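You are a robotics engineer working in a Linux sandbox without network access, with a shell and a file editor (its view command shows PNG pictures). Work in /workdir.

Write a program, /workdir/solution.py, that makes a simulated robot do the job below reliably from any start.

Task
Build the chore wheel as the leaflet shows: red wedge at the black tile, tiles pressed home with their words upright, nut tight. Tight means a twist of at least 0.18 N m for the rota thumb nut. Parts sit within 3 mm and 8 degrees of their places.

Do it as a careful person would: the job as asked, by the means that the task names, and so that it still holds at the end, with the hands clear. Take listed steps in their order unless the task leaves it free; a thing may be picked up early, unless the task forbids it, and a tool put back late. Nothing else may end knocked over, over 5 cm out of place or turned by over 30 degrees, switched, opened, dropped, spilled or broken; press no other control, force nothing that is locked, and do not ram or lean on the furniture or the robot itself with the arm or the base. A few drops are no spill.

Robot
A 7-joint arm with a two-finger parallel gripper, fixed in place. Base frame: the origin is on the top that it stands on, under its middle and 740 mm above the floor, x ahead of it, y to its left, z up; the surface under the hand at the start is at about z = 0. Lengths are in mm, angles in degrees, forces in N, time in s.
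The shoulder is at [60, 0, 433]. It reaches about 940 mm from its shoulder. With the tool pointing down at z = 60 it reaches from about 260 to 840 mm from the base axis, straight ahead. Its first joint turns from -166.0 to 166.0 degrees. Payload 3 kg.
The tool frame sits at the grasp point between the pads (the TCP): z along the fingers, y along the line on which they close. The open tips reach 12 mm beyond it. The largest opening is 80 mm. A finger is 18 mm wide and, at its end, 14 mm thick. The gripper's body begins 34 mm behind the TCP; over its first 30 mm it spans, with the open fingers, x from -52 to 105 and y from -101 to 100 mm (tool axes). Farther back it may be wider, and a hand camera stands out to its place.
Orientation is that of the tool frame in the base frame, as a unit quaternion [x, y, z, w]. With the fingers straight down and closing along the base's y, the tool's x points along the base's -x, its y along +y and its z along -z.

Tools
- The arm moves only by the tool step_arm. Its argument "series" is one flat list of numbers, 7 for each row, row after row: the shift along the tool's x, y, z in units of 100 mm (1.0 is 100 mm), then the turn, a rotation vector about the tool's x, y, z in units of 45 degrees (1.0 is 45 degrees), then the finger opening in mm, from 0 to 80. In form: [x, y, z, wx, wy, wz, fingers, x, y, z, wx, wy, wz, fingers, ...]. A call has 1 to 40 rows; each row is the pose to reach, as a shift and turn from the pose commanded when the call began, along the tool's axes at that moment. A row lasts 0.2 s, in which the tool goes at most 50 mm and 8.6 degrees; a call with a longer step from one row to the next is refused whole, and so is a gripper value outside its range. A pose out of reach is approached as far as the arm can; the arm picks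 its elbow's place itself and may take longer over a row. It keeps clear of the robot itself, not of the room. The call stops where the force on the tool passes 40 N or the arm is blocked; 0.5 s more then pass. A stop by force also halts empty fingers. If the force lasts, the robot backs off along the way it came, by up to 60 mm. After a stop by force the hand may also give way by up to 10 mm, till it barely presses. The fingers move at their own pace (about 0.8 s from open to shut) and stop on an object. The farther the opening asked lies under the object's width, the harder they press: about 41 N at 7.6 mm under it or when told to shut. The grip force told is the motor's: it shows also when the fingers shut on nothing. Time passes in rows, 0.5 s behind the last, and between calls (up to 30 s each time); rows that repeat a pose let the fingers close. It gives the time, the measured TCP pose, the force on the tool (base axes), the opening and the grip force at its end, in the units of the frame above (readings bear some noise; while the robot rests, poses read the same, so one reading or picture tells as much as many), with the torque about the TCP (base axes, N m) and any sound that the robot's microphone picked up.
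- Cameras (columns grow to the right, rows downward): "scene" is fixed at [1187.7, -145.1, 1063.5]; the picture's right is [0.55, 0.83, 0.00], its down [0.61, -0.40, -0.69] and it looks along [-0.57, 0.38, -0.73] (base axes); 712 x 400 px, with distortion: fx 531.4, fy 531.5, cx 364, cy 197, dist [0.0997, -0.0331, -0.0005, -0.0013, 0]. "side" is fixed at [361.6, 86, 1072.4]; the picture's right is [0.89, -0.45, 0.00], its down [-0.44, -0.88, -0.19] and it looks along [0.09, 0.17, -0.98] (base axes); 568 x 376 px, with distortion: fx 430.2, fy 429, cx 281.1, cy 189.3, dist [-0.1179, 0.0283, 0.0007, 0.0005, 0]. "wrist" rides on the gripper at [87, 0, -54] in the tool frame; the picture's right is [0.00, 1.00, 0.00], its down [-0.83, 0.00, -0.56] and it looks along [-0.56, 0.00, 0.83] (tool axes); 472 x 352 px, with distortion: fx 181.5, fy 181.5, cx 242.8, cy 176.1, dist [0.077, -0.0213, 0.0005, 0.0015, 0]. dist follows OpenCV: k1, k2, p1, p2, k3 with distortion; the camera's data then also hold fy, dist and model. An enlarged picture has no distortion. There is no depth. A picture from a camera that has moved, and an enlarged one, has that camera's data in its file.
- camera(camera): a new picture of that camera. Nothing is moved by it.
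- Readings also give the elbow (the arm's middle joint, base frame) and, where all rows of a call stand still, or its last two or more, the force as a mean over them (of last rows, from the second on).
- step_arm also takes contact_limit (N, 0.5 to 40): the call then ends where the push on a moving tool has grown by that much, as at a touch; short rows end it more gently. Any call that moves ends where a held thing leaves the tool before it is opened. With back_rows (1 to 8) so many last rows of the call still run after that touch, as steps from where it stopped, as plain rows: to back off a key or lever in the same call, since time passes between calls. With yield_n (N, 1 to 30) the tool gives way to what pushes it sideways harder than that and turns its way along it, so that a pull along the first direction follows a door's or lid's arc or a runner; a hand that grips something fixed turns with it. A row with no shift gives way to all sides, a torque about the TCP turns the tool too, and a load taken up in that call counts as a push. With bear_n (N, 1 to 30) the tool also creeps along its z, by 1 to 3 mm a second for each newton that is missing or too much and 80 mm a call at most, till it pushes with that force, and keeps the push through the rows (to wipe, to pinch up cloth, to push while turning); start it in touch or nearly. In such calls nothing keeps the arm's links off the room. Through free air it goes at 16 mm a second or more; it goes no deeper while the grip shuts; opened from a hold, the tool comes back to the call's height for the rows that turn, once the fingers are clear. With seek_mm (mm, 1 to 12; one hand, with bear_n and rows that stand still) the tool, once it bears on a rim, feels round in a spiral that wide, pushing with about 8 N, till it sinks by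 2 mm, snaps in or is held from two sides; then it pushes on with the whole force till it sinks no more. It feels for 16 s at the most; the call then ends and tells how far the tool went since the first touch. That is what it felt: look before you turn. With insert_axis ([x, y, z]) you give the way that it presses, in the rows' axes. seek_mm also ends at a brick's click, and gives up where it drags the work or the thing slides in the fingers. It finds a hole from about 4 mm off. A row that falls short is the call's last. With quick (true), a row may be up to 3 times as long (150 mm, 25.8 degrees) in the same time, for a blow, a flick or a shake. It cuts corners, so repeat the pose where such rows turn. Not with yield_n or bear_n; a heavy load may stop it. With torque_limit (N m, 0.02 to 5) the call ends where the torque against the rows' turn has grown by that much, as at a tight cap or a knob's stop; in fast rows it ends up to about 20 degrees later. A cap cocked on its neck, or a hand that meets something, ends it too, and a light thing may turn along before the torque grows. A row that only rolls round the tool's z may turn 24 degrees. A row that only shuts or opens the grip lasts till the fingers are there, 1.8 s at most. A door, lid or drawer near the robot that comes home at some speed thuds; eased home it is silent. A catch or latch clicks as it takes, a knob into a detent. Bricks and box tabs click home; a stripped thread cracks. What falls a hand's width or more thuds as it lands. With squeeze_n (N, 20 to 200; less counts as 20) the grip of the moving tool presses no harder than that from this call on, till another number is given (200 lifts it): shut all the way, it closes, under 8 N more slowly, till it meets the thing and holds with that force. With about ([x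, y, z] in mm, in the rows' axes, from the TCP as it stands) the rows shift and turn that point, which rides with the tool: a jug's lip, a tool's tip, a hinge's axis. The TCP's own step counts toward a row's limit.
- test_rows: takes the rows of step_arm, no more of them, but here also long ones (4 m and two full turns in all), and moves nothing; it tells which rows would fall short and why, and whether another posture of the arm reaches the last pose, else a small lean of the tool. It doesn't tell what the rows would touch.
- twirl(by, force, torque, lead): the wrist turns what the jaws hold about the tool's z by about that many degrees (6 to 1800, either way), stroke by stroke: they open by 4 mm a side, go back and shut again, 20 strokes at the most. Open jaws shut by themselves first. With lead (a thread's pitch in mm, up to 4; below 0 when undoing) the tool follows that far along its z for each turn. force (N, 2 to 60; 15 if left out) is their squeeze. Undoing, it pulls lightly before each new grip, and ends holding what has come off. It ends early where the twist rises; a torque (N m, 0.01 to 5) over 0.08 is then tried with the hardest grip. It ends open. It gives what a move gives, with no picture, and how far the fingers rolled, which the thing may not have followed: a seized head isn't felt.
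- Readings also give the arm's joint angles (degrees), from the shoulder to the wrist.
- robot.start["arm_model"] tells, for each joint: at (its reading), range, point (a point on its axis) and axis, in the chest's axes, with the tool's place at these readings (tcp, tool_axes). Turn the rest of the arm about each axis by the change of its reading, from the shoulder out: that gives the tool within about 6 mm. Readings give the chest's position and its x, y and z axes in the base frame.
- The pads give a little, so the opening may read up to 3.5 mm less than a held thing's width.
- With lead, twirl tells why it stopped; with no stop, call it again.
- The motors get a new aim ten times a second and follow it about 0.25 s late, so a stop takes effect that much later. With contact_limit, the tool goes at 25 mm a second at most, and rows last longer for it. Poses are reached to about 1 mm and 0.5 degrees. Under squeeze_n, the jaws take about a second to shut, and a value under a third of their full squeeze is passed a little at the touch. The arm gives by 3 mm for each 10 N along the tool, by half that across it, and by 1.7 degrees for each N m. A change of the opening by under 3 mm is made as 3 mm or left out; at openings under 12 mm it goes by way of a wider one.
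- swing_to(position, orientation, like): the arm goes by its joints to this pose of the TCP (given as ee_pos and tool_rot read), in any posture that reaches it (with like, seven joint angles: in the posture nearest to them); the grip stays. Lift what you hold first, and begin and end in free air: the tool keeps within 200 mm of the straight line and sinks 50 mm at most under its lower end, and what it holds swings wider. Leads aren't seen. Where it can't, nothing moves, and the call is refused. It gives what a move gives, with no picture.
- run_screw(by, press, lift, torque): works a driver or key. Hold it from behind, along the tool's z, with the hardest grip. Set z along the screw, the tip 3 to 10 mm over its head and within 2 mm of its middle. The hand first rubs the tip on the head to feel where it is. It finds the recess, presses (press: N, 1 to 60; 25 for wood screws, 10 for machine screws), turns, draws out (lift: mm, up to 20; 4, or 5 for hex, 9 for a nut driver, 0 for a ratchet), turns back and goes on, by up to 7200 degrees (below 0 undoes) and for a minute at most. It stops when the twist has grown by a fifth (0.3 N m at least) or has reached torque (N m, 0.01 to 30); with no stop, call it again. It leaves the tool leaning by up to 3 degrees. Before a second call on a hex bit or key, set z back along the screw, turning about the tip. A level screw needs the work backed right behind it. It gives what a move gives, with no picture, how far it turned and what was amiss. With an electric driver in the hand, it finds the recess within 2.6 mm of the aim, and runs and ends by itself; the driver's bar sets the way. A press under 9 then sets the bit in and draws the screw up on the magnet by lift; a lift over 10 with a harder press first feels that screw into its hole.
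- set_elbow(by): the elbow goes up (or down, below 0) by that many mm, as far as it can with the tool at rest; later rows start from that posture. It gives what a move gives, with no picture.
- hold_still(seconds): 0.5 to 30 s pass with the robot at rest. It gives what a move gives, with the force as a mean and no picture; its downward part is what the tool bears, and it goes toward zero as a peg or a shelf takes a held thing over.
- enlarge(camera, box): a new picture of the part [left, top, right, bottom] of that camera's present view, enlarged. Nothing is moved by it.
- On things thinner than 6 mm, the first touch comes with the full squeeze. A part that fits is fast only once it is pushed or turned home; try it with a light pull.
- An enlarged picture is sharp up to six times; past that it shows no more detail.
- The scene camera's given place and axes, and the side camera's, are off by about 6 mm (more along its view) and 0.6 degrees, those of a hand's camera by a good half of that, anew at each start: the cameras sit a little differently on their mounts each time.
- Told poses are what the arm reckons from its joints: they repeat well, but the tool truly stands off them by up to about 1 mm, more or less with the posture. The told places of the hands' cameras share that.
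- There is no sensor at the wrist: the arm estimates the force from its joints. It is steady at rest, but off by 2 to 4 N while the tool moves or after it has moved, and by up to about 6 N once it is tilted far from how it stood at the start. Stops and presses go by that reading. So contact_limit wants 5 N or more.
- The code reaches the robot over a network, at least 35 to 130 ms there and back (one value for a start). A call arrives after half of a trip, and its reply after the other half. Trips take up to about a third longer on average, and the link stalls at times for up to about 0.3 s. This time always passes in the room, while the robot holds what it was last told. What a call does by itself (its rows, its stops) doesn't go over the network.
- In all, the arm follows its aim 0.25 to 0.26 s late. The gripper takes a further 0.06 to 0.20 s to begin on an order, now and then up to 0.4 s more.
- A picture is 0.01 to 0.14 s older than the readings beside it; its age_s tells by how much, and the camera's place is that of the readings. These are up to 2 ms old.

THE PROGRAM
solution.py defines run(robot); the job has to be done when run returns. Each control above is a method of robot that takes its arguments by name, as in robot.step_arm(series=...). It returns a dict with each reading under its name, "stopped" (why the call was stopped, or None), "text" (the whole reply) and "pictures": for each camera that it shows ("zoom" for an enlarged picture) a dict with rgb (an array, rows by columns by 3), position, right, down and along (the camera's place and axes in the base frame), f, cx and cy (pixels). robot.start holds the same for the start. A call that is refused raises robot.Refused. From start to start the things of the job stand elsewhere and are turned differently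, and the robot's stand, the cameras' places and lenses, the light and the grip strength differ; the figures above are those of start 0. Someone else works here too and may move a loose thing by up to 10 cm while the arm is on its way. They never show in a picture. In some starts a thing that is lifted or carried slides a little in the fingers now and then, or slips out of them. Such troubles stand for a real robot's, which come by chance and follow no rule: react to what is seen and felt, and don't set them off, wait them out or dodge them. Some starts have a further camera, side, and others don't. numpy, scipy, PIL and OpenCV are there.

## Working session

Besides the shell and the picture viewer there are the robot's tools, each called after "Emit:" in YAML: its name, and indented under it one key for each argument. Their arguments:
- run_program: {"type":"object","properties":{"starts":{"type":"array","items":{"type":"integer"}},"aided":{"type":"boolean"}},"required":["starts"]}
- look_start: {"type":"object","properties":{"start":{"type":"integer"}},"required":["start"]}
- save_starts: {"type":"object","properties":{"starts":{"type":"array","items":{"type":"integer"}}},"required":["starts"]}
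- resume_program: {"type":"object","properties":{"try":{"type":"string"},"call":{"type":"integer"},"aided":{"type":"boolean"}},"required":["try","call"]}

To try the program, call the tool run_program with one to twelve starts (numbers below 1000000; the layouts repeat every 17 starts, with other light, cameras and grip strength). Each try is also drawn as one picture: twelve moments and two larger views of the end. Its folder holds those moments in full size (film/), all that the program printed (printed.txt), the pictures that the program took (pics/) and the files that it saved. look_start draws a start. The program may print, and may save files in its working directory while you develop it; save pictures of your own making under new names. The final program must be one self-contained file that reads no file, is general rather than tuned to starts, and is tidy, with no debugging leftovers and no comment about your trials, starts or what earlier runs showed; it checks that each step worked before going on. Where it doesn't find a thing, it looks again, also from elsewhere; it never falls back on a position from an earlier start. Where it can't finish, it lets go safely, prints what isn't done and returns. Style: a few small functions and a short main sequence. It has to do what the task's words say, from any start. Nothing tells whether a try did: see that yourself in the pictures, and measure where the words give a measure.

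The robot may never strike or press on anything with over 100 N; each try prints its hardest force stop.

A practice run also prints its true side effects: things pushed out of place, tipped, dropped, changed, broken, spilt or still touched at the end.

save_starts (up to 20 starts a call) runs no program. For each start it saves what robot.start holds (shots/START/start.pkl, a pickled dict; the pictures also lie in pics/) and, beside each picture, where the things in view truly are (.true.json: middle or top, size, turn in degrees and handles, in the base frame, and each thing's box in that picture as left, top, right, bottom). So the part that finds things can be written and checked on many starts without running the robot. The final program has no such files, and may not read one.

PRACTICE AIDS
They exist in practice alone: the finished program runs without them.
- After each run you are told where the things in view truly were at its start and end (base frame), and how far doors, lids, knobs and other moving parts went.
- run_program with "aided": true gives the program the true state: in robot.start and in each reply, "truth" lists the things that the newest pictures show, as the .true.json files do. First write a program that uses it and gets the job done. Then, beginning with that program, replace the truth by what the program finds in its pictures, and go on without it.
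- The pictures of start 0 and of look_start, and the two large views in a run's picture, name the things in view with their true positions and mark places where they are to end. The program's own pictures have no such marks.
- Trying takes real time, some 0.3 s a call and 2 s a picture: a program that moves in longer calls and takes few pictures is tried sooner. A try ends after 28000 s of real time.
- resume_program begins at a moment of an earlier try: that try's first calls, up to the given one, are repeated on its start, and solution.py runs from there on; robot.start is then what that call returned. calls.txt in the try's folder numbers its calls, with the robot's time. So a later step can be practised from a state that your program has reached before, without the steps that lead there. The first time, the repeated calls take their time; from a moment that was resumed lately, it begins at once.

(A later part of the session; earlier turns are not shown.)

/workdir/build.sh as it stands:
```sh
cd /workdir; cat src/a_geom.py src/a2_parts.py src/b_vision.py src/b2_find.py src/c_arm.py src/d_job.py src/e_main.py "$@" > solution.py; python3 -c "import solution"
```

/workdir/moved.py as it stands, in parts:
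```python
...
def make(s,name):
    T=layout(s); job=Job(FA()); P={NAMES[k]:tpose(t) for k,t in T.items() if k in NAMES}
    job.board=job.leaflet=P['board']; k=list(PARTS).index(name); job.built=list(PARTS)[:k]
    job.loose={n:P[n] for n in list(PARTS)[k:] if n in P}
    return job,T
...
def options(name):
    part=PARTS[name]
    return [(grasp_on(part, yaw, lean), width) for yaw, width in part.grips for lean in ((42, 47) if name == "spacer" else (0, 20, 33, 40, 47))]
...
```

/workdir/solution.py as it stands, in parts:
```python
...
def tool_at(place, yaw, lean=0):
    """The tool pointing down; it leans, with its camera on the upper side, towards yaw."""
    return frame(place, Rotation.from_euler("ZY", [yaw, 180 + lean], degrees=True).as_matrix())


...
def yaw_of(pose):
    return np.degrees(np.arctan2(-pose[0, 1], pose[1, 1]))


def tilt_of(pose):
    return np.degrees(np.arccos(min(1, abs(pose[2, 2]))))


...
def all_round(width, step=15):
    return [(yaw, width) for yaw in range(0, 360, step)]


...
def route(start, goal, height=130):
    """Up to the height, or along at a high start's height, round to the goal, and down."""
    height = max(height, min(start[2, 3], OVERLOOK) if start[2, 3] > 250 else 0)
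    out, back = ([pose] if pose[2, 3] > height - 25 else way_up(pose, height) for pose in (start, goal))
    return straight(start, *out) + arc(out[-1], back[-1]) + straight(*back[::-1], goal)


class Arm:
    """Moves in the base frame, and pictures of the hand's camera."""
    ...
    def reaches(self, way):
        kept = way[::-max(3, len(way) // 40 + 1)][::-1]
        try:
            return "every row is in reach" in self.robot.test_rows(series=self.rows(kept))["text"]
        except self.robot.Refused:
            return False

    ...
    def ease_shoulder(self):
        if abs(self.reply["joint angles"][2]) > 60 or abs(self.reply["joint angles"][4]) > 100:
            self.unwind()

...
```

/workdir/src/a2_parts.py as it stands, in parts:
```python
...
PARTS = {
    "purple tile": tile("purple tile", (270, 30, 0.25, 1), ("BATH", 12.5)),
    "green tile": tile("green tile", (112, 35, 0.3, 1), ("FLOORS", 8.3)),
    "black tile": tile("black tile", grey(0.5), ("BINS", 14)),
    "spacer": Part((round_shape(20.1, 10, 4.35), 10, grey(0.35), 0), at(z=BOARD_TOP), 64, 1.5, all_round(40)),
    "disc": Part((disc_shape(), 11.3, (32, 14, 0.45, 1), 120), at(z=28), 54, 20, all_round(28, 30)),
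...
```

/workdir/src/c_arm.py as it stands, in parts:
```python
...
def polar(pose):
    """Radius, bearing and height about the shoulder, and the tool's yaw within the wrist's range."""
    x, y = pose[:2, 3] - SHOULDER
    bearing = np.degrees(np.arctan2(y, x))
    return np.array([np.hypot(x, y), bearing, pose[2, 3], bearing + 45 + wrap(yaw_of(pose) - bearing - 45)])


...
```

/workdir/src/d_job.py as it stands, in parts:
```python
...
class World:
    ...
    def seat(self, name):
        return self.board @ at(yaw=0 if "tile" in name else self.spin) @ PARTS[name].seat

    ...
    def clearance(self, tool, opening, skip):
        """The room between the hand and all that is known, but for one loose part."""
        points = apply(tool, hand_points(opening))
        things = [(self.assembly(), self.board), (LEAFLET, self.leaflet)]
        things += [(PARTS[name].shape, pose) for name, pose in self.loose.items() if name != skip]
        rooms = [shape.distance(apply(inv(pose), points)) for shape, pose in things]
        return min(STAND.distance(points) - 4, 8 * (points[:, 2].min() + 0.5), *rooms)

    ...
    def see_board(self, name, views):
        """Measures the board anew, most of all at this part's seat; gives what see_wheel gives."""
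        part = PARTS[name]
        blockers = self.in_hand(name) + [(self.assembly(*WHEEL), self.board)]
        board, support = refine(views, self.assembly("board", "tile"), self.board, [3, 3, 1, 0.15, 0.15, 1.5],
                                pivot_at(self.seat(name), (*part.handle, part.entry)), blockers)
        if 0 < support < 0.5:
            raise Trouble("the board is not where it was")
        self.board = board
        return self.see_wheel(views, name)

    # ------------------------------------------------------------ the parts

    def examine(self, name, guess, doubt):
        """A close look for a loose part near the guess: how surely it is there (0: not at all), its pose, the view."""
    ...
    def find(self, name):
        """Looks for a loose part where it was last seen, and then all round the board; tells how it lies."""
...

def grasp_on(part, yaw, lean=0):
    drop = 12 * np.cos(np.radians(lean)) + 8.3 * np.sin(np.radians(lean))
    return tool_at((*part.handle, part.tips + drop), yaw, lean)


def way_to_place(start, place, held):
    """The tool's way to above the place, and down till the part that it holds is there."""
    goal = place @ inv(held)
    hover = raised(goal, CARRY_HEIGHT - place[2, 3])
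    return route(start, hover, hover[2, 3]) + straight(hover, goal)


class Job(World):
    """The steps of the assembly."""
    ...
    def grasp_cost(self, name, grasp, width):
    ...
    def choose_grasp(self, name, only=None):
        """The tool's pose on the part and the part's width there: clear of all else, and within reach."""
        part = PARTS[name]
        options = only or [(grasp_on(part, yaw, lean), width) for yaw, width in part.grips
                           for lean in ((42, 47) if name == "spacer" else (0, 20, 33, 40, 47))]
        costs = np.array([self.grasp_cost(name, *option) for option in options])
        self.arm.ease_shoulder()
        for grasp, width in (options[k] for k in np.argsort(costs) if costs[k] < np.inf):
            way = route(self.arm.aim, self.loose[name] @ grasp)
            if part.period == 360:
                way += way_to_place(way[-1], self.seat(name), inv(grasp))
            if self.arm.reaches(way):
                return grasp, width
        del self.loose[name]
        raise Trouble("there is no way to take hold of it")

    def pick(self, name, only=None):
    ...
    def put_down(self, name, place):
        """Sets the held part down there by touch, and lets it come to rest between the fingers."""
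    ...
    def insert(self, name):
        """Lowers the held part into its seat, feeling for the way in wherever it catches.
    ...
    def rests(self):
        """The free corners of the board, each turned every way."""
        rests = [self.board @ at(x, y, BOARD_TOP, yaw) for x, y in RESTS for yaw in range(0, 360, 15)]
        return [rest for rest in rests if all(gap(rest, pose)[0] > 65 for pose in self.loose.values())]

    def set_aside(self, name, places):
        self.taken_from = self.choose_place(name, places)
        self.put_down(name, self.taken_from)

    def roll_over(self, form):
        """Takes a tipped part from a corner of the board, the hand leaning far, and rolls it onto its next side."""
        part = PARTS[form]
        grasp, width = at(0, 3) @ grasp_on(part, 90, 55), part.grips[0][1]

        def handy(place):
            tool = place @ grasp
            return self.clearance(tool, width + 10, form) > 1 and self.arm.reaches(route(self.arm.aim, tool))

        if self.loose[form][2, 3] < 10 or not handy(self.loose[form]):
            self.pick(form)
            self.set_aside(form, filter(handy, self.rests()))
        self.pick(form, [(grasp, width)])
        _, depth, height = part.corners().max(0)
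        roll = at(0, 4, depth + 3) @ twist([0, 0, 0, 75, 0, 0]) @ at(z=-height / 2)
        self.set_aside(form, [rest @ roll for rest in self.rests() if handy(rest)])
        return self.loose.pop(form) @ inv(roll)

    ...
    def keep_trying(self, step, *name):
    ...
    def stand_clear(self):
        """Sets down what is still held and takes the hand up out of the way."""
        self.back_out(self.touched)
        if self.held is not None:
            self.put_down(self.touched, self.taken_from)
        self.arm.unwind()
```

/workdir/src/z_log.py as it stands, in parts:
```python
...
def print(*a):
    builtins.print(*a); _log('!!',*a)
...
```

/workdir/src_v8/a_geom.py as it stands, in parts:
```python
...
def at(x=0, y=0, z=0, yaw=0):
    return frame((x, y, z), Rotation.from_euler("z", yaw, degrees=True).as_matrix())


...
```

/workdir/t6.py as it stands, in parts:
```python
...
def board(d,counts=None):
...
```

```bash
cd /workdir; time python3 moved.py; sed -n 95,150p src/a_geom.py; for d in runs/0[4-6]*; do grep -H -c 'not where it was\|met something\|no way to take' $d/printed.txt 2>/dev/null | grep -v ':0'; done
```

```text
3 spacer [[97.0, 223.0], [100.0, 218.0], [95.0, 226.0]]
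4 cap [[72.0, 213.0], [73.0, 215.0], [25.0, 209.0], [72.0, 213.0], [71.0, 212.0], [71.0, 212.0]]
4 nut [[80.0, 206.0], [102.0, 207.0]]
6 spacer [[44.0, 247.0], [44.0, 230.0], [44.0, 247.0], [49.0, 256.0], [49.0, 220.0], [46.0, 251.0]]
12 spacer [[170.0, 1.0], [206.0, 1.0], [180.0, 6.0], [199.0, 5.0]]
12 nut [[174.0, 19.0], [170.0, 21.0], [164.0, 27.0], [174.0, -13.0]]
13 spacer [[45.0, 249.0], [48.0, 257.0], [49.0, 226.0], [47.0, 229.0]]
15 cap [[169.0, -14.0]]
{'spacer': '17/270', 'disc': '0/270', 'cap': '7/270', 'nut': '6/270'}
{'grey piece tray': ([578.0, 313.0, 6.0], [240.0, 260.0, 12.0]), 'grey disc tray': (array([  5., 320.,   6.]), [240, 260, 12])}
    An edge point holds its place, its direction, the normals of the two faces that meet
    there, whether it shows while both of them face the camera, and the size of its bevel.
    """

    def __init__(self, bevel=0):
        self.solids, self.edges, self.bevel = [], np.zeros((0, 14)), bevel

    def solid(self, outline, low, high):
        normals = side_normals(outline)
        self.solids.append((np.vstack([normals, [0, 0, 1], [0, 0, -1]]),
                            np.r_[(normals[:, :2] * outline).sum(1), high, -low]))
        return self

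    def line(self, a, b, face, other, step, crease=False):
        count = max(1, round(norm(b - a) / step))
        points = a + (np.arange(count)[:, None] + 0.5) / count * (b - a)
        rest = np.r_[(b - a) / norm(b - a), face, other, crease, self.bevel * (np.dot(face, other) < 0.3)]
        self.edges = np.vstack([self.edges, np.c_[points, np.tile(rest, (count, 1))]])

    def rim(self, outline, z, up, step=2, hole=False, crease=False):
        normals = side_normals(outline) * (-1 if hole else 1)
        for a, b, normal in zip(outline, np.roll(outline, -1, 0), normals):
            self.line(np.r_[a, z], np.r_[b, z], normal, [0, 0, up], step, crease)
        return self

    def prism(self, outline, low, high, step=2, crease=True):
        normals = side_normals(outline)
        for k, corner in enumerate(outline):
            self.line(np.r_[corner, low], np.r_[corner, high], normals[k], normals[k - 1], step)
        self.rim(outline, high, 1, step, crease=crease).rim(outline, low, -1, step)
        return self.solid(outline, low, high)

    def add(self, other, pose):
        for normals, offsets in other.solids:
            normals = normals @ pose[:3, :3].T
            self.solids.append((normals, offsets + normals @ pose[:3, 3]))
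        vectors = [other.edges[:, k:k + 3] @ pose[:3, :3].T for k in (3, 6, 9)]
        moved = np.column_stack([apply(pose, other.edges[:, :3]), *vectors, other.edges[:, 12:]])
        self.edges = np.vstack([self.edges, moved])
        return self

    def distance(self, points):
        """About how far the nearest of the points is from the shape; below 0 inside it."""
        return min((points @ normals.T - offsets).max(1).min() for normals, offsets in self.solids)

    def hides(self, points, eye, margin):
        hidden = np.zeros(len(points), bool)
        for normals, offsets in self.solids:
            slope = (eye - points) @ normals.T
            cut = (offsets + margin - points @ normals.T) / np.where(abs(slope) < 1e-9, 1e-9, slope)
            enters = np.where(slope <= -1e-9, cut, 0).max(1).clip(0)
            hidden |= enters < np.where(slope > -1e-9, cut, 1).min(1).clip(None, 1)
        return hidden

    def edges_seen_from(self, eye):
        """The places and directions of the edge points that show from there."""
runs/040_start26/printed.txt:7
runs/041_start81/printed.txt:1
runs/047_start70/printed.txt:1
runs/048_start82/printed.txt:1
runs/049_start88/printed.txt:5
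runs/050_start88/printed.txt:1
runs/051_start70/printed.txt:1
runs/053_start70/printed.txt:1
runs/055_start70/printed.txt:6
runs/056_start70/printed.txt:6
runs/058_start96/printed.txt:4
runs/058_start97/printed.txt:1
runs/058_start99/printed.txt:1
runs/060_start112/printed.txt:1
runs/060_start113/printed.txt:1
runs/061_start109/printed.txt:6
runs/068_start114/printed.txt:2
runs/068_start116/printed.txt:1
runs/068_start125/printed.txt:12
real	2m2.491s
user	3m47.821s
sys	0m12.694s
```

```bash
cd /workdir; cat > t66.py <<'EOF'
from moved import *
bad={(3,'spacer'):[[97.0, 223.0], [100.0, 218.0], [95.0, 226.0]],(4,'cap'):[[72.0, 213.0], [25.0, 209.0]],(4,'nut'):[[80.0, 206.0], [102.0, 207.0]],
(6,'spacer'):[[44.0, 247.0], [44.0, 230.0], [48.0, 255.5], [49.0, 220.0], [46.0, 251.0]],(12,'spacer'):[[170.0, 1.0], [206.0, 1.0], [180.0, 6.0], [199.0, 5.0]],
(12,'nut'):[[174.0, 19.0], [170.0, 21.0], [164.0, 27.0], [174.0, -13.0]],(15,'cap'):[[169.0, -14.0]]}
for (s,name),ps in bad.items():
    job,T=make(s,name); part=PARTS[name]; w=part.grips[0][1]; p0=job.loose[name]
    print(s,name,{k:v[:2,3].round().tolist() for k,v in job.loose.items() if k in('spacer','cap','nut','disc')},'board',job.board[:2,3].round())
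    for xy in ps:
        p=at(*xy,p0[2,3]); job.loose[name]=p; b=polar(p)[1]; best={}
        for margin in (10,5):
          for back in (0,5):
            r=max((job.clearance(p@at(yaw=yaw)@at(-back*0,0)@at(yaw=-yaw)@(g:=grasp_on(part,yaw,lean))@at(-back*np.cos(np.radians(lean)),0,-back*np.sin(np.radians(lean))),w+margin,name),yaw,lean) for yaw in range(int(b//5*5)-50,int(b)+50,5) for lean in (40,47,54))
            best[margin,back]=(round(r[0],1),*r[1:])
        keep=dict(job.loose); job.loose={name:p}
        alone=max(job.clearance(p@g,w+10,name) for g,w in options(name)); job.loose=keep
        print('   ',xy,best,'alone',round(alone,1))
EOF
time python3 t66.py
```

```text
3 spacer {'spacer': [123.0, 238.0], 'disc': [55.0, 365.0], 'cap': [-13.0, 238.0], 'nut': [55.0, 238.0]} board [325. 269.]
    [97.0, 223.0] {(10, 0): (np.float64(-3.1), 100, 47), (10, 5): (np.float64(-3.5), 105, 47), (5, 0): (np.float64(-3.0), 100, 47), (5, 5): (np.float64(-3.5), 105, 47)} alone 8.7
    [100.0, 218.0] {(10, 0): (np.float64(-1.6), 95, 40), (10, 5): (np.float64(-2.8), 100, 47), (5, 0): (np.float64(-1.6), 95, 40), (5, 5): (np.float64(-2.3), 65, 47)} alone 7.5
    [95.0, 226.0] {(10, 0): (np.float64(-3.2), 105, 47), (10, 5): (np.float64(-3.7), 40, 54), (5, 0): (np.float64(-3.2), 105, 47), (5, 5): (np.float64(-3.7), 40, 54)} alone 8.7
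4 cap {'cap': [47.0, 230.0], 'nut': [115.0, 234.0]} board [392. 290.]
    [72.0, 213.0] {(10, 0): (np.float64(5.1), 90, 54), (10, 5): (np.float64(4.3), 85, 54), (5, 0): (np.float64(5.6), 90, 54), (5, 5): (np.float64(4.5), 85, 54)} alone 2.5
    [25.0, 209.0] {(10, 0): (np.float64(3.2), 90, 54), (10, 5): (np.float64(7.9), 90, 54), (5, 0): (np.float64(3.2), 90, 54), (5, 5): (np.float64(7.9), 90, 54)} alone -1.5
4 nut {'nut': [115.0, 234.0]} board [392. 290.]
    [80.0, 206.0] {(10, 0): (np.float64(5.3), 90, 54), (10, 5): (np.float64(5.3), 85, 54), (5, 0): (np.float64(5.3), 90, 54), (5, 5): (np.float64(5.3), 85, 54)} alone 3.2
    [102.0, 207.0] {(10, 0): (np.float64(5.3), 85, 54), (10, 5): (np.float64(6.2), 90, 54), (5, 0): (np.float64(5.3), 85, 54), (5, 5): (np.float64(6.2), 90, 54)} alone 3.2
6 spacer {'spacer': [73.0, 238.0], 'disc': [5.0, 365.0], 'cap': [-63.0, 238.0], 'nut': [5.0, 238.0]} board [297. 282.]
    [44.0, 247.0] {(10, 0): (np.float64(-2.4), 65, 47), (10, 5): (np.float64(0.2), 65, 47), (5, 0): (np.float64(-2.2), 65, 47), (5, 5): (np.float64(0.3), 65, 47)} alone 12.2
    [44.0, 230.0] {(10, 0): (np.float64(-4.3), 100, 40), (10, 5): (np.float64(-4.4), 100, 40), (5, 0): (np.float64(-4.3), 100, 40), (5, 5): (np.float64(-4.4), 100, 40)} alone 8.7
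    [48.0, 255.5] {(10, 0): (np.float64(2.1), 70, 40), (10, 5): (np.float64(7.0), 70, 40), (5, 0): (np.float64(2.0), 70, 40), (5, 5): (np.float64(7.0), 70, 40)} alone 12.2
    [49.0, 220.0] {(10, 0): (np.float64(-1.8), 95, 40), (10, 5): (np.float64(-2.6), 100, 40), (5, 0): (np.float64(-1.8), 95, 40), (5, 5): (np.float64(-2.4), 100, 40)} alone 8.7
    [46.0, 251.0] {(10, 0): (np.float64(-0.3), 65, 47), (10, 5): (np.float64(2.2), 70, 40), (5, 0): (np.float64(-0.3), 65, 47), (5, 5): (np.float64(2.1), 70, 40)} alone 12.2
12 spacer {'spacer': [188.0, -23.0], 'disc': [315.0, 45.0], 'cap': [188.0, 113.0], 'nut': [188.0, 45.0]} board [ 231. -240.]
    [170.0, 1.0] {(10, 0): (np.float64(-3.5), 25, 54), (10, 5): (np.float64(-3.5), 25, 54), (5, 0): (np.float64(-3.5), 25, 54), (5, 5): (np.float64(-3.5), 25, 54)} alone -8.5
    [206.0, 1.0] {(10, 0): (np.float64(5.8), -25, 40), (10, 5): (np.float64(7.8), -20, 40), (5, 0): (np.float64(5.8), -25, 40), (5, 5): (np.float64(7.9), -20, 40)} alone 19.7
    [180.0, 6.0] {(10, 0): (np.float64(-2.4), 25, 47), (10, 5): (np.float64(-3.5), 30, 47), (5, 0): (np.float64(-2.4), 25, 47), (5, 5): (np.float64(-3.5), 30, 47)} alone 0.7
    [199.0, 5.0] {(10, 0): (np.float64(0.4), -30, 40), (10, 5): (np.float64(2.7), -25, 40), (5, 0): (np.float64(0.4), -30, 40), (5, 5): (np.float64(2.8), -25, 40)} alone 18.0
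12 nut {'nut': [188.0, 45.0]} board [ 231. -240.]
    [174.0, 19.0] {(10, 0): (np.float64(11.6), 10, 54), (10, 5): (np.float64(16.4), 10, 54), (5, 0): (np.float64(11.6), 10, 54), (5, 5): (np.float64(16.4), 10, 54)} alone -3.4
    [170.0, 21.0] {(10, 0): (np.float64(7.8), 10, 54), (10, 5): (np.float64(12.8), 10, 54), (5, 0): (np.float64(7.8), 10, 54), (5, 5): (np.float64(12.8), 10, 54)} alone -6.9
    [164.0, 27.0] {(10, 0): (np.float64(3.2), 15, 54), (10, 5): (np.float64(8.1), 10, 54), (5, 0): (np.float64(3.2), 15, 54), (5, 5): (np.float64(8.1), 10, 54)} alone -11.0
    [174.0, -13.0] {(10, 0): (np.float64(6.9), 15, 54), (10, 5): (np.float64(10.3), 15, 54), (5, 0): (np.float64(6.9), 15, 54), (5, 5): (np.float64(10.3), 15, 54)} alone -4.6
15 cap {'cap': [188.0, -37.0], 'nut': [188.0, -105.0]} board [ 241. -384.]
    [169.0, -14.0] {(10, 0): (np.float64(5.7), -10, 54), (10, 5): (np.float64(10.7), -10, 54), (5, 0): (np.float64(5.7), -10, 54), (5, 5): (np.float64(10.7), -10, 54)} alone -9.3
real	0m46.430s
user	0m41.398s
sys	0m5.223s
```

```bash
cd /workdir; n=$(grep -n '!! nut' runs/068_start114/log.txt | head -1 | cut -d: -f1); sed -n "$((n-32)),$((n+30))p" runs/068_start114/log.txt | cut -c1-230
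```

```text
  [130] see_held<insert<fit_in [ 0.27 -0.01 -0.13  0.08  0.08  0.01] 0.86
  [131] see_held<insert<fit_in [ 0.33 -0.03 -0.17  0.09  0.09  2.03] 0.86
    sway_home<fit_in [ -0.35   0.     1.31   0.15  -0.04 -14.96] F [0.4, -0.2, 0.9] w 42.5 j [3, 112, -1, -95] t 475.2 
    sway_home<fit_in [  0.17  -1.14   0.81  -0.1   -0.11 -15.12] F [-2.4, 1.4, 1.6] w 42.5 j [2, 112, -1, -95] t 477.0 
    grip<let_go [  0.17  -1.14   0.81  -0.1   -0.11 -15.12] F [-2.9, 1.9, 1.5] w 52.2 j [2, 112, -1, -95] t 478.4 
    let_go<fit_in [ 229.5 -241.4   77.5] F [-0.9, 2.9, 0.7] w 52.2 j [3, 110, -2, -94] t 479.1 
    grip<let_go [ 229.  -241.2  133.5] F [-1.3, 1.8, 0.7] w 79.9 j [-5, 58, 1, -42] t 482.4 
  [132] see_board<see_seat<sits [-0.55 -0.2  -0.09 -0.01 -0.07 -0.04] 0.77
  [133] see_wheel<see_board<see_seat [-0.24  0.24  0.22  0.03 -0.13 -0.19] 0.58
  [134] shows_seated<sits<is_home [ 0.52 -0.48  1.41  0.73 -0.69  0.33] 0.8
SEATED cap spin -3.4 t 482.4
  [135] see_board<see_seat<wedges_sit [-0.16 -0.19 -0.16  0.01 -0.04 -0.02] 0.76
  [136] see_wheel<see_board<see_seat [-0.17  0.41  0.28  0.07 -0.2   0.09] 0.73
  [137] shows_seated<wedges_sit [-0.45  0.71  1.27 -0.93 -0.55  0.06] 0.88
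  [138] shows_seated<wedges_sit [-0.09  0.53 -0.5   1.03  0.19 -0.05] 0.76
  [139] shows_seated<wedges_sit [-0.49  0.1   0.57  1.88  1.55  0.28] 0.73
WEDGES True ['nut']
  [140] see_board<see_seat<straighten_wheel [0.49 0.76 0.1  0.03 0.11 0.1 ] 0.71
  [141] see_wheel<see_board<see_seat [-0.51  0.34  0.6  -0.13 -0.22  0.11] 0.75
    feel<straighten_wheel [ 264.7 -246.4   59.4] F [-1.5, 0.1, 1.8] w 26.3 j [16, 43, -13, -75] t 492.4 
    grip<straighten_wheel [ 264.7 -246.3   59.4] F [-1.1, 1.2, 2.0] w 12.2 j [16, 42, -13, -75] t 493.8 
    straighten_wheel [ 265.5 -244.4   59.3] F [-0.7, 0.9, -0.3] w 12.2 j [16, 41, -13, -77] t 495.6 
    grip<let_go [ 265.5 -244.4   59.3] F [-0.8, 0.8, -0.1] w 22.3 j [16, 41, -13, -77] t 496.7 
    let_go<straighten_wheel [ 265.3 -244.4   63.2] F [-0.1, 0.9, 0.5] w 22.3 j [16, 41, -13, -77] t 497.5 
    grip<let_go [ 264.9 -244.6  119.7] F [-0.5, 3.0, 1.6] w 79.9 j [2, 42, -1, -74] t 500.6 
  [142] see_board<see_seat<straighten_wheel [ 0.17 -0.06  0.05 -0.   -0.01  0.21] 0.77
  [143] see_wheel<see_board<see_seat [-0.61  0.44  0.7  -0.18 -0.28 -0.55] 0.75
GRASP nut yaw -15 lean 40 30 [139.24  19.72  21.75 -16.2 ] t 500.6
  [144] examine<recognise<pick [-1.56 -2.47  2.1  -0.    0.   -0.  ] 0.7
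SEEN nut [189.5  44.5   5.3] -1 0 sure 0.70 like 1.00
    feel<pick [194.4  43.4  29. ] F [0.5, 2.0, 3.3] w 41.0 j [-5, 56, 29, -26] t 510.8 out of reach, approached as far as the arm can: row 6 (row 6: the arm would meet the robot's body; short by 3.0 mm and 0.0 degrees)
    pick [194.4  43.3  29.1] F [0.5, 2.1, 3.5] w 41.0 j [-5, 56, 29, -26] t 512.0 
!! nut - the fingers met something
    back_out<recover [194.4  43.3  29.1] F [0.4, 2.0, 3.4] w 41.0 j [-5, 56, 29, -26] t 513.1 
    go<unwind [194.3  43.3  29.1] F [0.5, 1.9, 3.4] w 41.0 j [-5, 56, 29, -26] t 513.9 out of reach, approached as far as the arm can: row 1 (row 1: the arm would meet the robot's body; short by 10.0 mm and 0.0 degrees)
    unwind<recover [374.8  60.7 164. ] F [-1.3, 1.4, 2.6] w 41.0 j [-4, 1, 7, -1] t 518.9 
OVERLOOK [ 229.81 -240.02    0.  ] True t 526.0
  [145] find_board<recover [ 3.17  2.32 -0.17  0.    0.06  1.37] 0.7
  [146] see_wheel<find_board<recover [ -0.18   0.18   0.1    0.02  -0.03 -10.91] 0.5
  [147] see_wheel<find_board<recover [ 0.09  0.21  0.13  0.01  0.02 -1.62] 0.49
  [148] see_wheel<find_board<recover [-0.04  0.19  0.1   0.01  0.   -7.79] 0.42
  [149] see_wheel<find_board<recover [-0.06  0.2   0.12  0.02 -0.01 15.27] 0.72
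  [150] see_wheel<find_board<recover [-0.07  0.2   0.11  0.02 -0.01  0.32] 0.72
  [151] see_wheel<find_board<recover [ -0.07   0.2    0.11   0.02  -0.01 -14.64] 0.72
  [152] see_wheel<find_board<recover [0.03 0.21 0.13 0.01 0.   9.89] 0.45
  [153] see_wheel<find_board<recover [-0.19  0.18  0.1   0.02 -0.04  4.04] 0.5
  [154] see_wheel<find_board<recover [ -0.18   0.18   0.1    0.02  -0.03 -10.91] 0.5
BOARD [ 232.39 -238.58    0.55] -97.63383648701715 spin -0.37884789014412434
  [155] see_board<see_seat<wedges_sit [-0.08 -0.2  -0.62  0.13 -0.02 -0.08] 0.7
  [156] see_wheel<see_board<see_seat [-0.15  0.38  0.62  0.05 -0.03 -0.13] 0.72
  [157] shows_seated<wedges_sit [-0.47  0.31  2.52  0.35  0.11 -0.24] 0.76
  [158] see_board<see_seat<sits [-2.79 -1.52  0.12 -0.17  0.09 -0.05] 0.81
  [159] see_wheel<see_board<see_seat [-0.07  0.45  0.44  0.04  0.06 -0.31] 0.74
  [160] shows_seated<sits<wedges_sit [-0.95  1.07  0.35 -0.99 -1.22 -1.97] 0.89
SEATED blue wedge spin -0.8 t 540.1
  [161] shows_seated<wedges_sit [-1.04 -3.09  1.73  0.41 -1.1  -0.4 ] 0.8
  [162] see_board<see_seat<sits [ 0.01  0.01  0.08 -0.05  0.04  0.02] 0.81
  [163] see_wheel<see_board<see_seat [-0.09  0.43  0.43  0.06  0.04  0.  ] 0.74
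  [164] shows_seated<sits<wedges_sit [ 0.3  -0.5   0.18 -1.25 -0.76 -0.13] 0.84
SEATED yellow wedge spin -0.8 t 540.1
  [165] shows_seated<wedges_sit [-2.82  2.7   3.25  1.78  1.49  0.26] 0.68
  [166] see_board<see_seat<sits [ 0.04  0.11 -0.04 -0.02  0.03  0.03] 0.79
  [167] see_wheel<see_board<see_seat [-0.11  0.31  0.51  0.07  0.01 -0.1 ] 0.74
```

```bash
cd /workdir; n=$(grep -n '!! nut' runs/068_start114/log.txt | head -1 | cut -d: -f1); sed -n "$((n+33)),$((n+75))p" runs/068_start114/log.txt | grep -v 'see_wheel' | cut -c1-250; grep -n 'TIGHT' runs/068_start114/log.txt
```

```text
WEDGES True ['nut']
OVERLOOK [189.46  44.54   0.  ] True t 549.3
  [169] examine<survey<find [-0.51  0.16  1.28 -0.    0.01  0.16] 0.68
SEEN nut [188.9  47.7   4.3] 0 0 sure 0.68 like 1.00
  [170] examine<survey<find [-0.2   0.2   0.93 -0.02 -0.    0.3 ] 0.4
  [171] examine<survey<find [ 0.03  0.69  2.06 -5.36  3.88  1.59] 0.5
NOT SEEN nut, upside down [188.5  47.7   3.9] 75 0 sure 0.00 like 1.00
GRASP nut yaw 15 lean 47 30 [137.49  20.3   22.53  15.16] t 549.3
  [172] examine<recognise<pick [ 0.3  -2.28  0.73 -0.01  0.01 -2.63] 0.67
SEEN nut [189.2  45.4   5. ] -2 0 sure 0.67 like 1.00
    feel<pick [189.   45.8  22.7] F [1.9, 2.6, 3.7] w 41.0 j [3, 0, 29, 3] t 562.7 
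    pick [189.3  45.6  23.1] F [0.8, 2.3, 3.3] w 41.0 j [3, 0, 29, 3] t 563.8 
  [173] pick [-0.43 -0.38 -0.39  0.   -0.02  0.19] 0.6
    grip<pick [189.3  45.7  23.1] F [0.6, 2.5, 3.4] w 28.4 j [3, 0, 29, 3] t 565.3 
    feel<put_down [ 99.57  55.69 -52.36  -0.05   0.2  -14.24] F [0.0, 0.1, 2.5] w 28.4 j [-21, 42, 70, -2] t 576.8 stopped in row 12: touch
    feel<put_down [ 99.68  55.65 -52.36  -0.19   0.17 -14.17] F [1.0, 0.5, 2.1] w 28.4 j [-21, 42, 70, -2] t 577.8 stopped in row 2: touch
    put_down<set_aside [ 270.9 -347.8   37.2] F [1.1, -1.0, 1.9] w 33.5 j [-21, 42, 70, -1] t 582.0 
    grip<let_go [ 270.9 -347.8   37.2] F [0.9, -0.9, 1.8] w 43.6 j [-21, 42, 70, -1] t 583.1 
    let_go<put_down [ 271.1 -347.9   42. ] F [0.9, -1.0, -1.1] w 43.6 j [-21, 42, 70, -1] t 583.9 
    grip<let_go [ 270.6 -347.3   97.2] F [0.8, -1.3, 1.0] w 79.6 j [-24, 39, 73, 1] t 586.9 
GRASP nut yaw 60 lean 0 30 [405.61 -58.71  34.28 -52.72] t 586.9
  [174] examine<recognise<pick [ 0.2  -1.43  0.86  0.02 -0.   -0.27] 0.76
SEEN nut [ 269.2 -346.3   19.1] -113 0 sure 0.76 like 1.00
    feel<pick [ 269.5 -346.3   35.4] F [-2.0, 3.5, 2.0] w 40.7 j [2, 42, -2, -40] t 599.6 
    pick [ 269.5 -346.2   35.4] F [-1.9, 3.4, 1.8] w 40.7 j [2, 42, -2, -40] t 600.8 
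  [175] pick [ 0.43  0.34 -1.08  0.09 -0.07 -0.08] 0.74
    grip<pick [ 269.4 -346.3   35.5] F [-1.7, 2.8, 0.7] w 29.2 j [2, 42, -2, -40] t 602.0 
  [176] see_board<bring<fit_in [-0.35 -0.41  0.52  0.08 -0.12 -0.09] 0.76
  [178] see_held<bring<fit_in [ 0.42  0.29 -0.18  0.05 -0.74  0.02] 0.76
  [179] see_held<bring<fit_in [ 0.83  0.33 -0.43  0.17 -0.62  0.13] 0.77
  [180] see_board<see_seat<bring [ 0.1   0.15  0.04  0.02 -0.01  0.07] 0.76
    go<bring [ -0.11  -0.23  14.14   0.12   0.08 -15.21] F [0.5, 1.6, 1.3] w 29.2 j [16, 51, -7, -40] t 608.5 
    feel<insert [ -0.5   -0.22   6.74  -0.02  -0.02 -15.21] F [0.8, 0.7, 1.6] w 29.2 j [18, 50, -9, -41] t 610.3 stopped in row 6: touch
    feel<insert [ -0.5   -0.22   6.74  -0.02  -0.02 -15.21] F [0.6, 1.0, 1.5] w 29.2 j [18, 50, -9, -41] t 611.5 stopped in row 1: touch
  [182] see_held<insert<fit_in [ 0.42  0.07 -0.05  0.17 -0.35  0.02] 0.6
  [183] see_held<insert<fit_in [ 0.78  0.1  -0.29  0.13 -0.14 -0.  ] 0.62
    twirl<run_down<fit_in [ 232.9 -234.8   94.8] F [0.5, 1.2, 0.0] w 45.4 j [36, 87, -18, 103] t 679.6 fingers rolled: 1080.0 | strokes: 7
    twirl<run_down<fit_in [ 230.7 -230.9   91.6] F [-0.5, 1.9, 0.3] w 45.7 j [32, 79, -16, 114] t 742.8 fingers rolled: 900.0 | strokes: 6
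    twirl<run_down<fit_in [ 231.  -228.9   90.8] F [0.5, 2.8, 1.0] w 44.6 j [14, 30, -12, 11] t 776.1 fingers rolled: 192.0 | strokes: 4 | stopped: the twist at the wrist rose to the torque asked for
    unwind<run_down<fit_in [ 252.  -256.5  165.2] F [-0.8, 3.3, 1.6] w 44.6 j [-2, 2, 7, -2] t 779.7 
  [184] see_board<see_seat<sits [-0.32  2.35 -0.35  0.    0.03 -0.45] 0.32
424:TIGHT [ 231.91 -228.29    0.39] -104.4 spin -0.9
```

```bash
cd /workdir; python3 - <<'EOF'
import sys; sys.path.insert(0,'/workdir'); from sub import sub
sub('d_job.py','''def grasp_on(part, yaw, lean=0):
    drop = 12 * np.cos(np.radians(lean)) + 8.3 * np.sin(np.radians(lean))
    return tool_at((*part.handle, part.tips + drop), yaw, lean)
''','''def grasp_on(part, yaw, lean=0, short=0):
    drop = 12 * np.cos(np.radians(lean)) + 8.3 * np.sin(np.radians(lean))
    return tool_at((*part.handle + short * at(yaw=yaw)[:2, 0], part.tips + drop), yaw, lean)


def grasp_sets(name):
    """The usual grasps on a part, each with its width, and then more for a round part in a tight spot."""
    part = PARTS[name]
    leans = (42, 47) if name == "spacer" else (0, 20, 33, 40, 47)
    yield [(grasp_on(part, yaw, lean), width) for yaw, width in part.grips for lean in leans]
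    if not part.period:
        yield [(grasp_on(part, yaw, lean, 4), width)
               for yaw, width in all_round(part.grips[0][1], 5) for lean in (42, 48, 54)]
''')
sub('d_job.py','''        part = PARTS[name]
        options = only or [(grasp_on(part, yaw, lean), width) for yaw, width in part.grips
                           for lean in ((42, 47) if name == "spacer" else (0, 20, 33, 40, 47))]
        costs = np.array([self.grasp_cost(name, *option) for option in options])
        self.arm.ease_shoulder()
        for grasp, width in (options[k] for k in np.argsort(costs) if costs[k] < np.inf):
            way = route(self.arm.aim, self.loose[name] @ grasp)
            if part.period == 360:
                way += way_to_place(way[-1], self.seat(name), inv(grasp))
            if self.arm.reaches(way):
                return grasp, width
''','''        self.arm.ease_shoulder()
        for options in [only] if only else grasp_sets(name):
            costs = np.array([self.grasp_cost(name, *option) for option in options])
            for grasp, width in (options[k] for k in np.argsort(costs) if costs[k] < np.inf):
                way = route(self.arm.aim, self.loose[name] @ grasp)
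                if PARTS[name].period == 360:
                    way += way_to_place(way[-1], self.seat(name), inv(grasp))
                if self.arm.reaches(way):
                    return grasp, width
''')
sub('d_job.py','at(0, 3) @ grasp_on(part, 90, 55)','grasp_on(part, 90, 55, 3)')
EOF
cat > /tmp/x_tight.py <<'EOF'


def run(robot):
    job = Job(Arm(robot))
    job.keep_trying(job.set_up)
    b = job.board[:3, 3]
    moves = {"spacer": (48, 255.5), "nut": (25, 212), "cap": (-30, 214)} if b[1] > 0 else {"spacer": (204, 2), "nut": (172, 22)}
    for name, xy in moves.items():
        try:
            job.find(name); z = job.loose[name][2, 3]
            g, w = job.choose_grasp(name)
            place = at(*xy, z)
            opts = sorted(list(grasp_sets(name))[1], key=lambda o: -job.clearance(place @ o[0], o[1] + 10, name))[:12]
            opts = [o for o in opts if job.arm.reaches(route(job.arm.aim, place @ o[0]))]
            g, w = opts[0]
            print("staging", name, job.clearance(place @ g, w + 10, name), yaw_of(g), tilt_of(g))
            job.pick(name, [(at(yaw=t) @ g, w) for t in range(0, 360, 5)])
            job.put_down(name, place @ g @ job.held)
            del job.loose[name]
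            if name == "spacer":
                job.touched = ""
                job.keep_trying(job.add, name)
            else:
                job.find(name); job.pick(name); job.set_aside(name, job.rests())
        except Trouble as t:
            print("staging failed", name, t); job.stand_clear()
    job.stand_clear()
EOF
sh build.sh src/z_log.py /tmp/x_tight.py; python3 -c "
import solution as s, numpy as np
print(s.grasp_on(s.PARTS['nut'],90,55,3)-s.at(0,3)@s.grasp_on(s.PARTS['nut'],90,55), [len(x) for x in s.grasp_sets('cap')], s.grasp_on(s.PARTS['red wedge'],90)[:3,3])"
```

```text
[[0. 0. 0. 0.]
 [0. 0. 0. 0.]
 [0. 0. 0. 0.]
 [0. 0. 0. 0.]] [120, 216] [ 0.  35.5 24. ]
```

Emit:
run_program:
  starts: [125,114]
  aided: true

```text
start 125: the program crashed; ended at 349 s after 248 calls; force stops 0; side effects: none; picture: runs/072_start125/film.png
truly, at the start (base frame, mm): rota board middle [298.0, 302.0, 41.0], turned -3.0 degrees; nylon spacer middle [73.0, 238.0, 9.0], turned 180.0 degrees; rota disc middle [5.0, 365.0, 23.0], turned 0.0 degrees; hub cap middle [-63.0, 238.0, 17.0], turned 180.0 degrees; red room wedge middle [535.0, 239.0, 17.0], turned 0.0 degrees; yellow room wedge middle [535.0, 401.0, 17.0], turned 0.0 degrees; blue room wedge middle [535.0, 320.0, 17.0], turned 0.0 degrees; rota thumb nut middle [5.0, 238.0, 12.0], turned 180.0 degrees; black bins tile middle [645.0, 234.0, 13.0], turned 90.0 degrees; green floors tile middle [645.0, 406.0, 13.0], turned 90.0 degrees; purple bath tile middle [645.0, 320.0, 13.0], turned 90.0 degrees; grey piece tray middle [575.0, 320.0, 6.0], turned 0.0 degrees
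truly, at the end (base frame, mm): rota board middle [298.0, 302.0, 41.0], turned -3.0 degrees; nylon spacer middle [297.0, 282.0, 23.0], turned 102.0 degrees; rota disc middle [5.0, 365.0, 23.0], turned 0.0 degrees; hub cap middle [-30.0, 213.0, 21.0], turned 165.0 degrees; red room wedge middle [535.0, 239.0, 17.0], turned 0.0 degrees; yellow room wedge middle [535.0, 401.0, 17.0], turned 0.0 degrees; blue room wedge middle [535.0, 320.0, 17.0], turned 0.0 degrees; rota thumb nut middle [25.0, 210.0, 12.0], turned -175.0 degrees; black bins tile middle [645.0, 234.0, 13.0], turned 90.0 degrees; green floors tile middle [645.0, 406.0, 13.0], turned 90.0 degrees; purple bath tile middle [645.0, 320.0, 13.0], turned 90.0 degrees; grey disc tray middle [5.0, 320.0, 6.0], turned 0.0 degrees; green t-shirt middle [-79.0, 589.0, 46.0], its own corners (two of the hem, then the upper outer ends) [[-36.0, 687.0, 2.0], [-54.0, 655.0, 2.0], [-118.0, 686.0, 31.0], [-104.0, 685.0, 4.0]], the middle of its top edge [-100.0, 530.0, 79.0], 12% lying open
staging spacer 5.487946876357775 69.99999999999999 42.0
staging nut 3.0746685435767596 85.0 48.000000000000014
staging failed nut it was not found
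staging cap 8.631549148344916 90.0 53.99999999999999
staging failed cap the arm fell short
Traceback (most recent call last):
  File "solution.py", line 1502, in run
    job.find(name); job.pick(name); job.set_aside(name, job.rests())
    ~~~~~~~~^^^^^^
  File "solution.py", line 931, in find
    self.survey(spot, side, name)
    ~~~~~~~~~~~^^^^^^^^^^^^^^^^^^
  File "solution.py", line 910, in survey
    view = self.arm.overlook(spot * [1, 1, 0], side)
  File "solution.py", line 1467, in _g
    r=f(self,*a,**k); after(self,r,*a); return r
  File "solution.py", line 716, in overlook
    self.travel(tool, OVERLOOK, within=10)
    ~~~~~~~~~~~^^^^^^^^^^^^^^^^^^^^^^^^^^^
  File "solution.py", line 673, in travel
    self.go(route(self.aim, goal, height), within)
    ~~~~~~~^^^^^^^^^^^^^^^^^^^^^^^^^^^^^^^^^^^^^^^
  File "solution.py", line 658, in go
    raise Trouble("the arm fell short")
<run_path>.Trouble: the arm fell short

During handling of the above exception, another exception occurred:

Traceback (most recent call last):
  File "solution.py", line 1504, in run
    print("staging failed", name, t); job.stand_clear()
                                      ~~~~~~~~~~~~~~~^^
  File "solution.py", line 1408, in stand_clear
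    self.arm.unwind()
    ~~~~~~~~~~~~~~~^^
  File "solution.py", line 677, in unwind
    self.go(straight(self.aim, *way_up(self.aim, 165)), within=25)
    ~~~~~~~^^^^^^^^^^^^^^^^^^^^^^^^^^^^^^^^^^^^^^^^^^^^^^^^^^^^^^^
  File "solution.py", line 658, in go
    raise Trouble("the arm fell short")
<run_path>.Trouble: the arm fell short

start 114: the program ran to its end; ended at 194 s after 124 calls; force stops 0; side effects: none; picture: runs/072_start114/film.png
truly, at the start (base frame, mm): rota board middle [251.0, -242.0, 41.0], turned -97.0 degrees; nylon spacer middle [188.0, -23.0, 9.0], turned 90.0 degrees; rota disc middle [315.0, 45.0, 23.0], turned -90.0 degrees; hub cap middle [188.0, 113.0, 17.0], turned 90.0 degrees; red room wedge middle [184.0, -486.0, 17.0], turned -90.0 degrees; yellow room wedge middle [346.0, -486.0, 17.0], turned -90.0 degrees; blue room wedge middle [265.0, -486.0, 17.0], turned -90.0 degrees; rota thumb nut middle [188.0, 45.0, 12.0], turned 90.0 degrees; black bins tile middle [179.0, -596.0, 13.0], turned 0.0 degrees; green floors tile middle [351.0, -596.0, 13.0], turned 0.0 degrees; purple bath tile middle [265.0, -596.0, 13.0], turned 0.0 degrees; chore wheel leaflet middle [543.0, -284.0, 133.0], turned -87.0 degrees; hulled strawberry middle [740.0, -400.0, 187.0], turned 90.0 degrees; hulled strawberry middle [790.0, -400.0, 187.0], turned 90.0 degrees; green t-shirt middle [538.0, 129.0, 46.0], its own corners (two of the hem, then the upper outer ends) [[637.0, 86.0, 2.0], [605.0, 105.0, 2.0], [635.0, 169.0, 31.0], [635.0, 155.0, 4.0]], the middle of its top edge [480.0, 150.0, 79.0], 12% lying open; blender dial middle [765.0, -557.0, 217.0], turned to 0.0 degrees (shut 0.0, open 90.0)
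truly, at the end (base frame, mm): rota board middle [251.0, -242.0, 41.0], turned -97.0 degrees; nylon spacer middle [232.0, -239.0, 23.0], turned 8.0 degrees; rota disc middle [315.0, 45.0, 23.0], turned -90.0 degrees; hub cap middle [188.0, 113.0, 17.0], turned 90.0 degrees; red room wedge middle [184.0, -486.0, 17.0], turned -90.0 degrees; yellow room wedge middle [346.0, -486.0, 17.0], turned -90.0 degrees; blue room wedge middle [265.0, -486.0, 17.0], turned -90.0 degrees; rota thumb nut middle [188.0, 45.0, 12.0], turned 90.0 degrees; black bins tile middle [179.0, -596.0, 13.0], turned 0.0 degrees; green floors tile middle [351.0, -596.0, 13.0], turned 0.0 degrees; purple bath tile middle [265.0, -596.0, 13.0], turned 0.0 degrees; grey disc tray middle [270.0, 45.0, 6.0], turned -90.0 degrees; green t-shirt middle [538.0, 129.0, 46.0], its own corners (two of the hem, then the upper outer ends) [[637.0, 86.0, 2.0], [605.0, 105.0, 2.0], [635.0, 169.0, 31.0], [635.0, 155.0, 4.0]], the middle of its top edge [480.0, 150.0, 79.0], 12% lying open; chore wheel leaflet middle [543.0, -284.0, 133.0], turned -87.0 degrees; peg tub middle [610.0, 313.0, 20.0], turned -90.0 degrees
truly, parts that move: blender dial turns from 0 (shut) to 90 (open) degrees: 0 at the start, 0 to 0 on the way, 0 at the end
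staging spacer 5.139861744597212 -24.999999999999986 42.00000000000001
staging nut 3.8046224798508206 -24.999999999999986 53.99999999999999
staging failed nut the fingers met something
```

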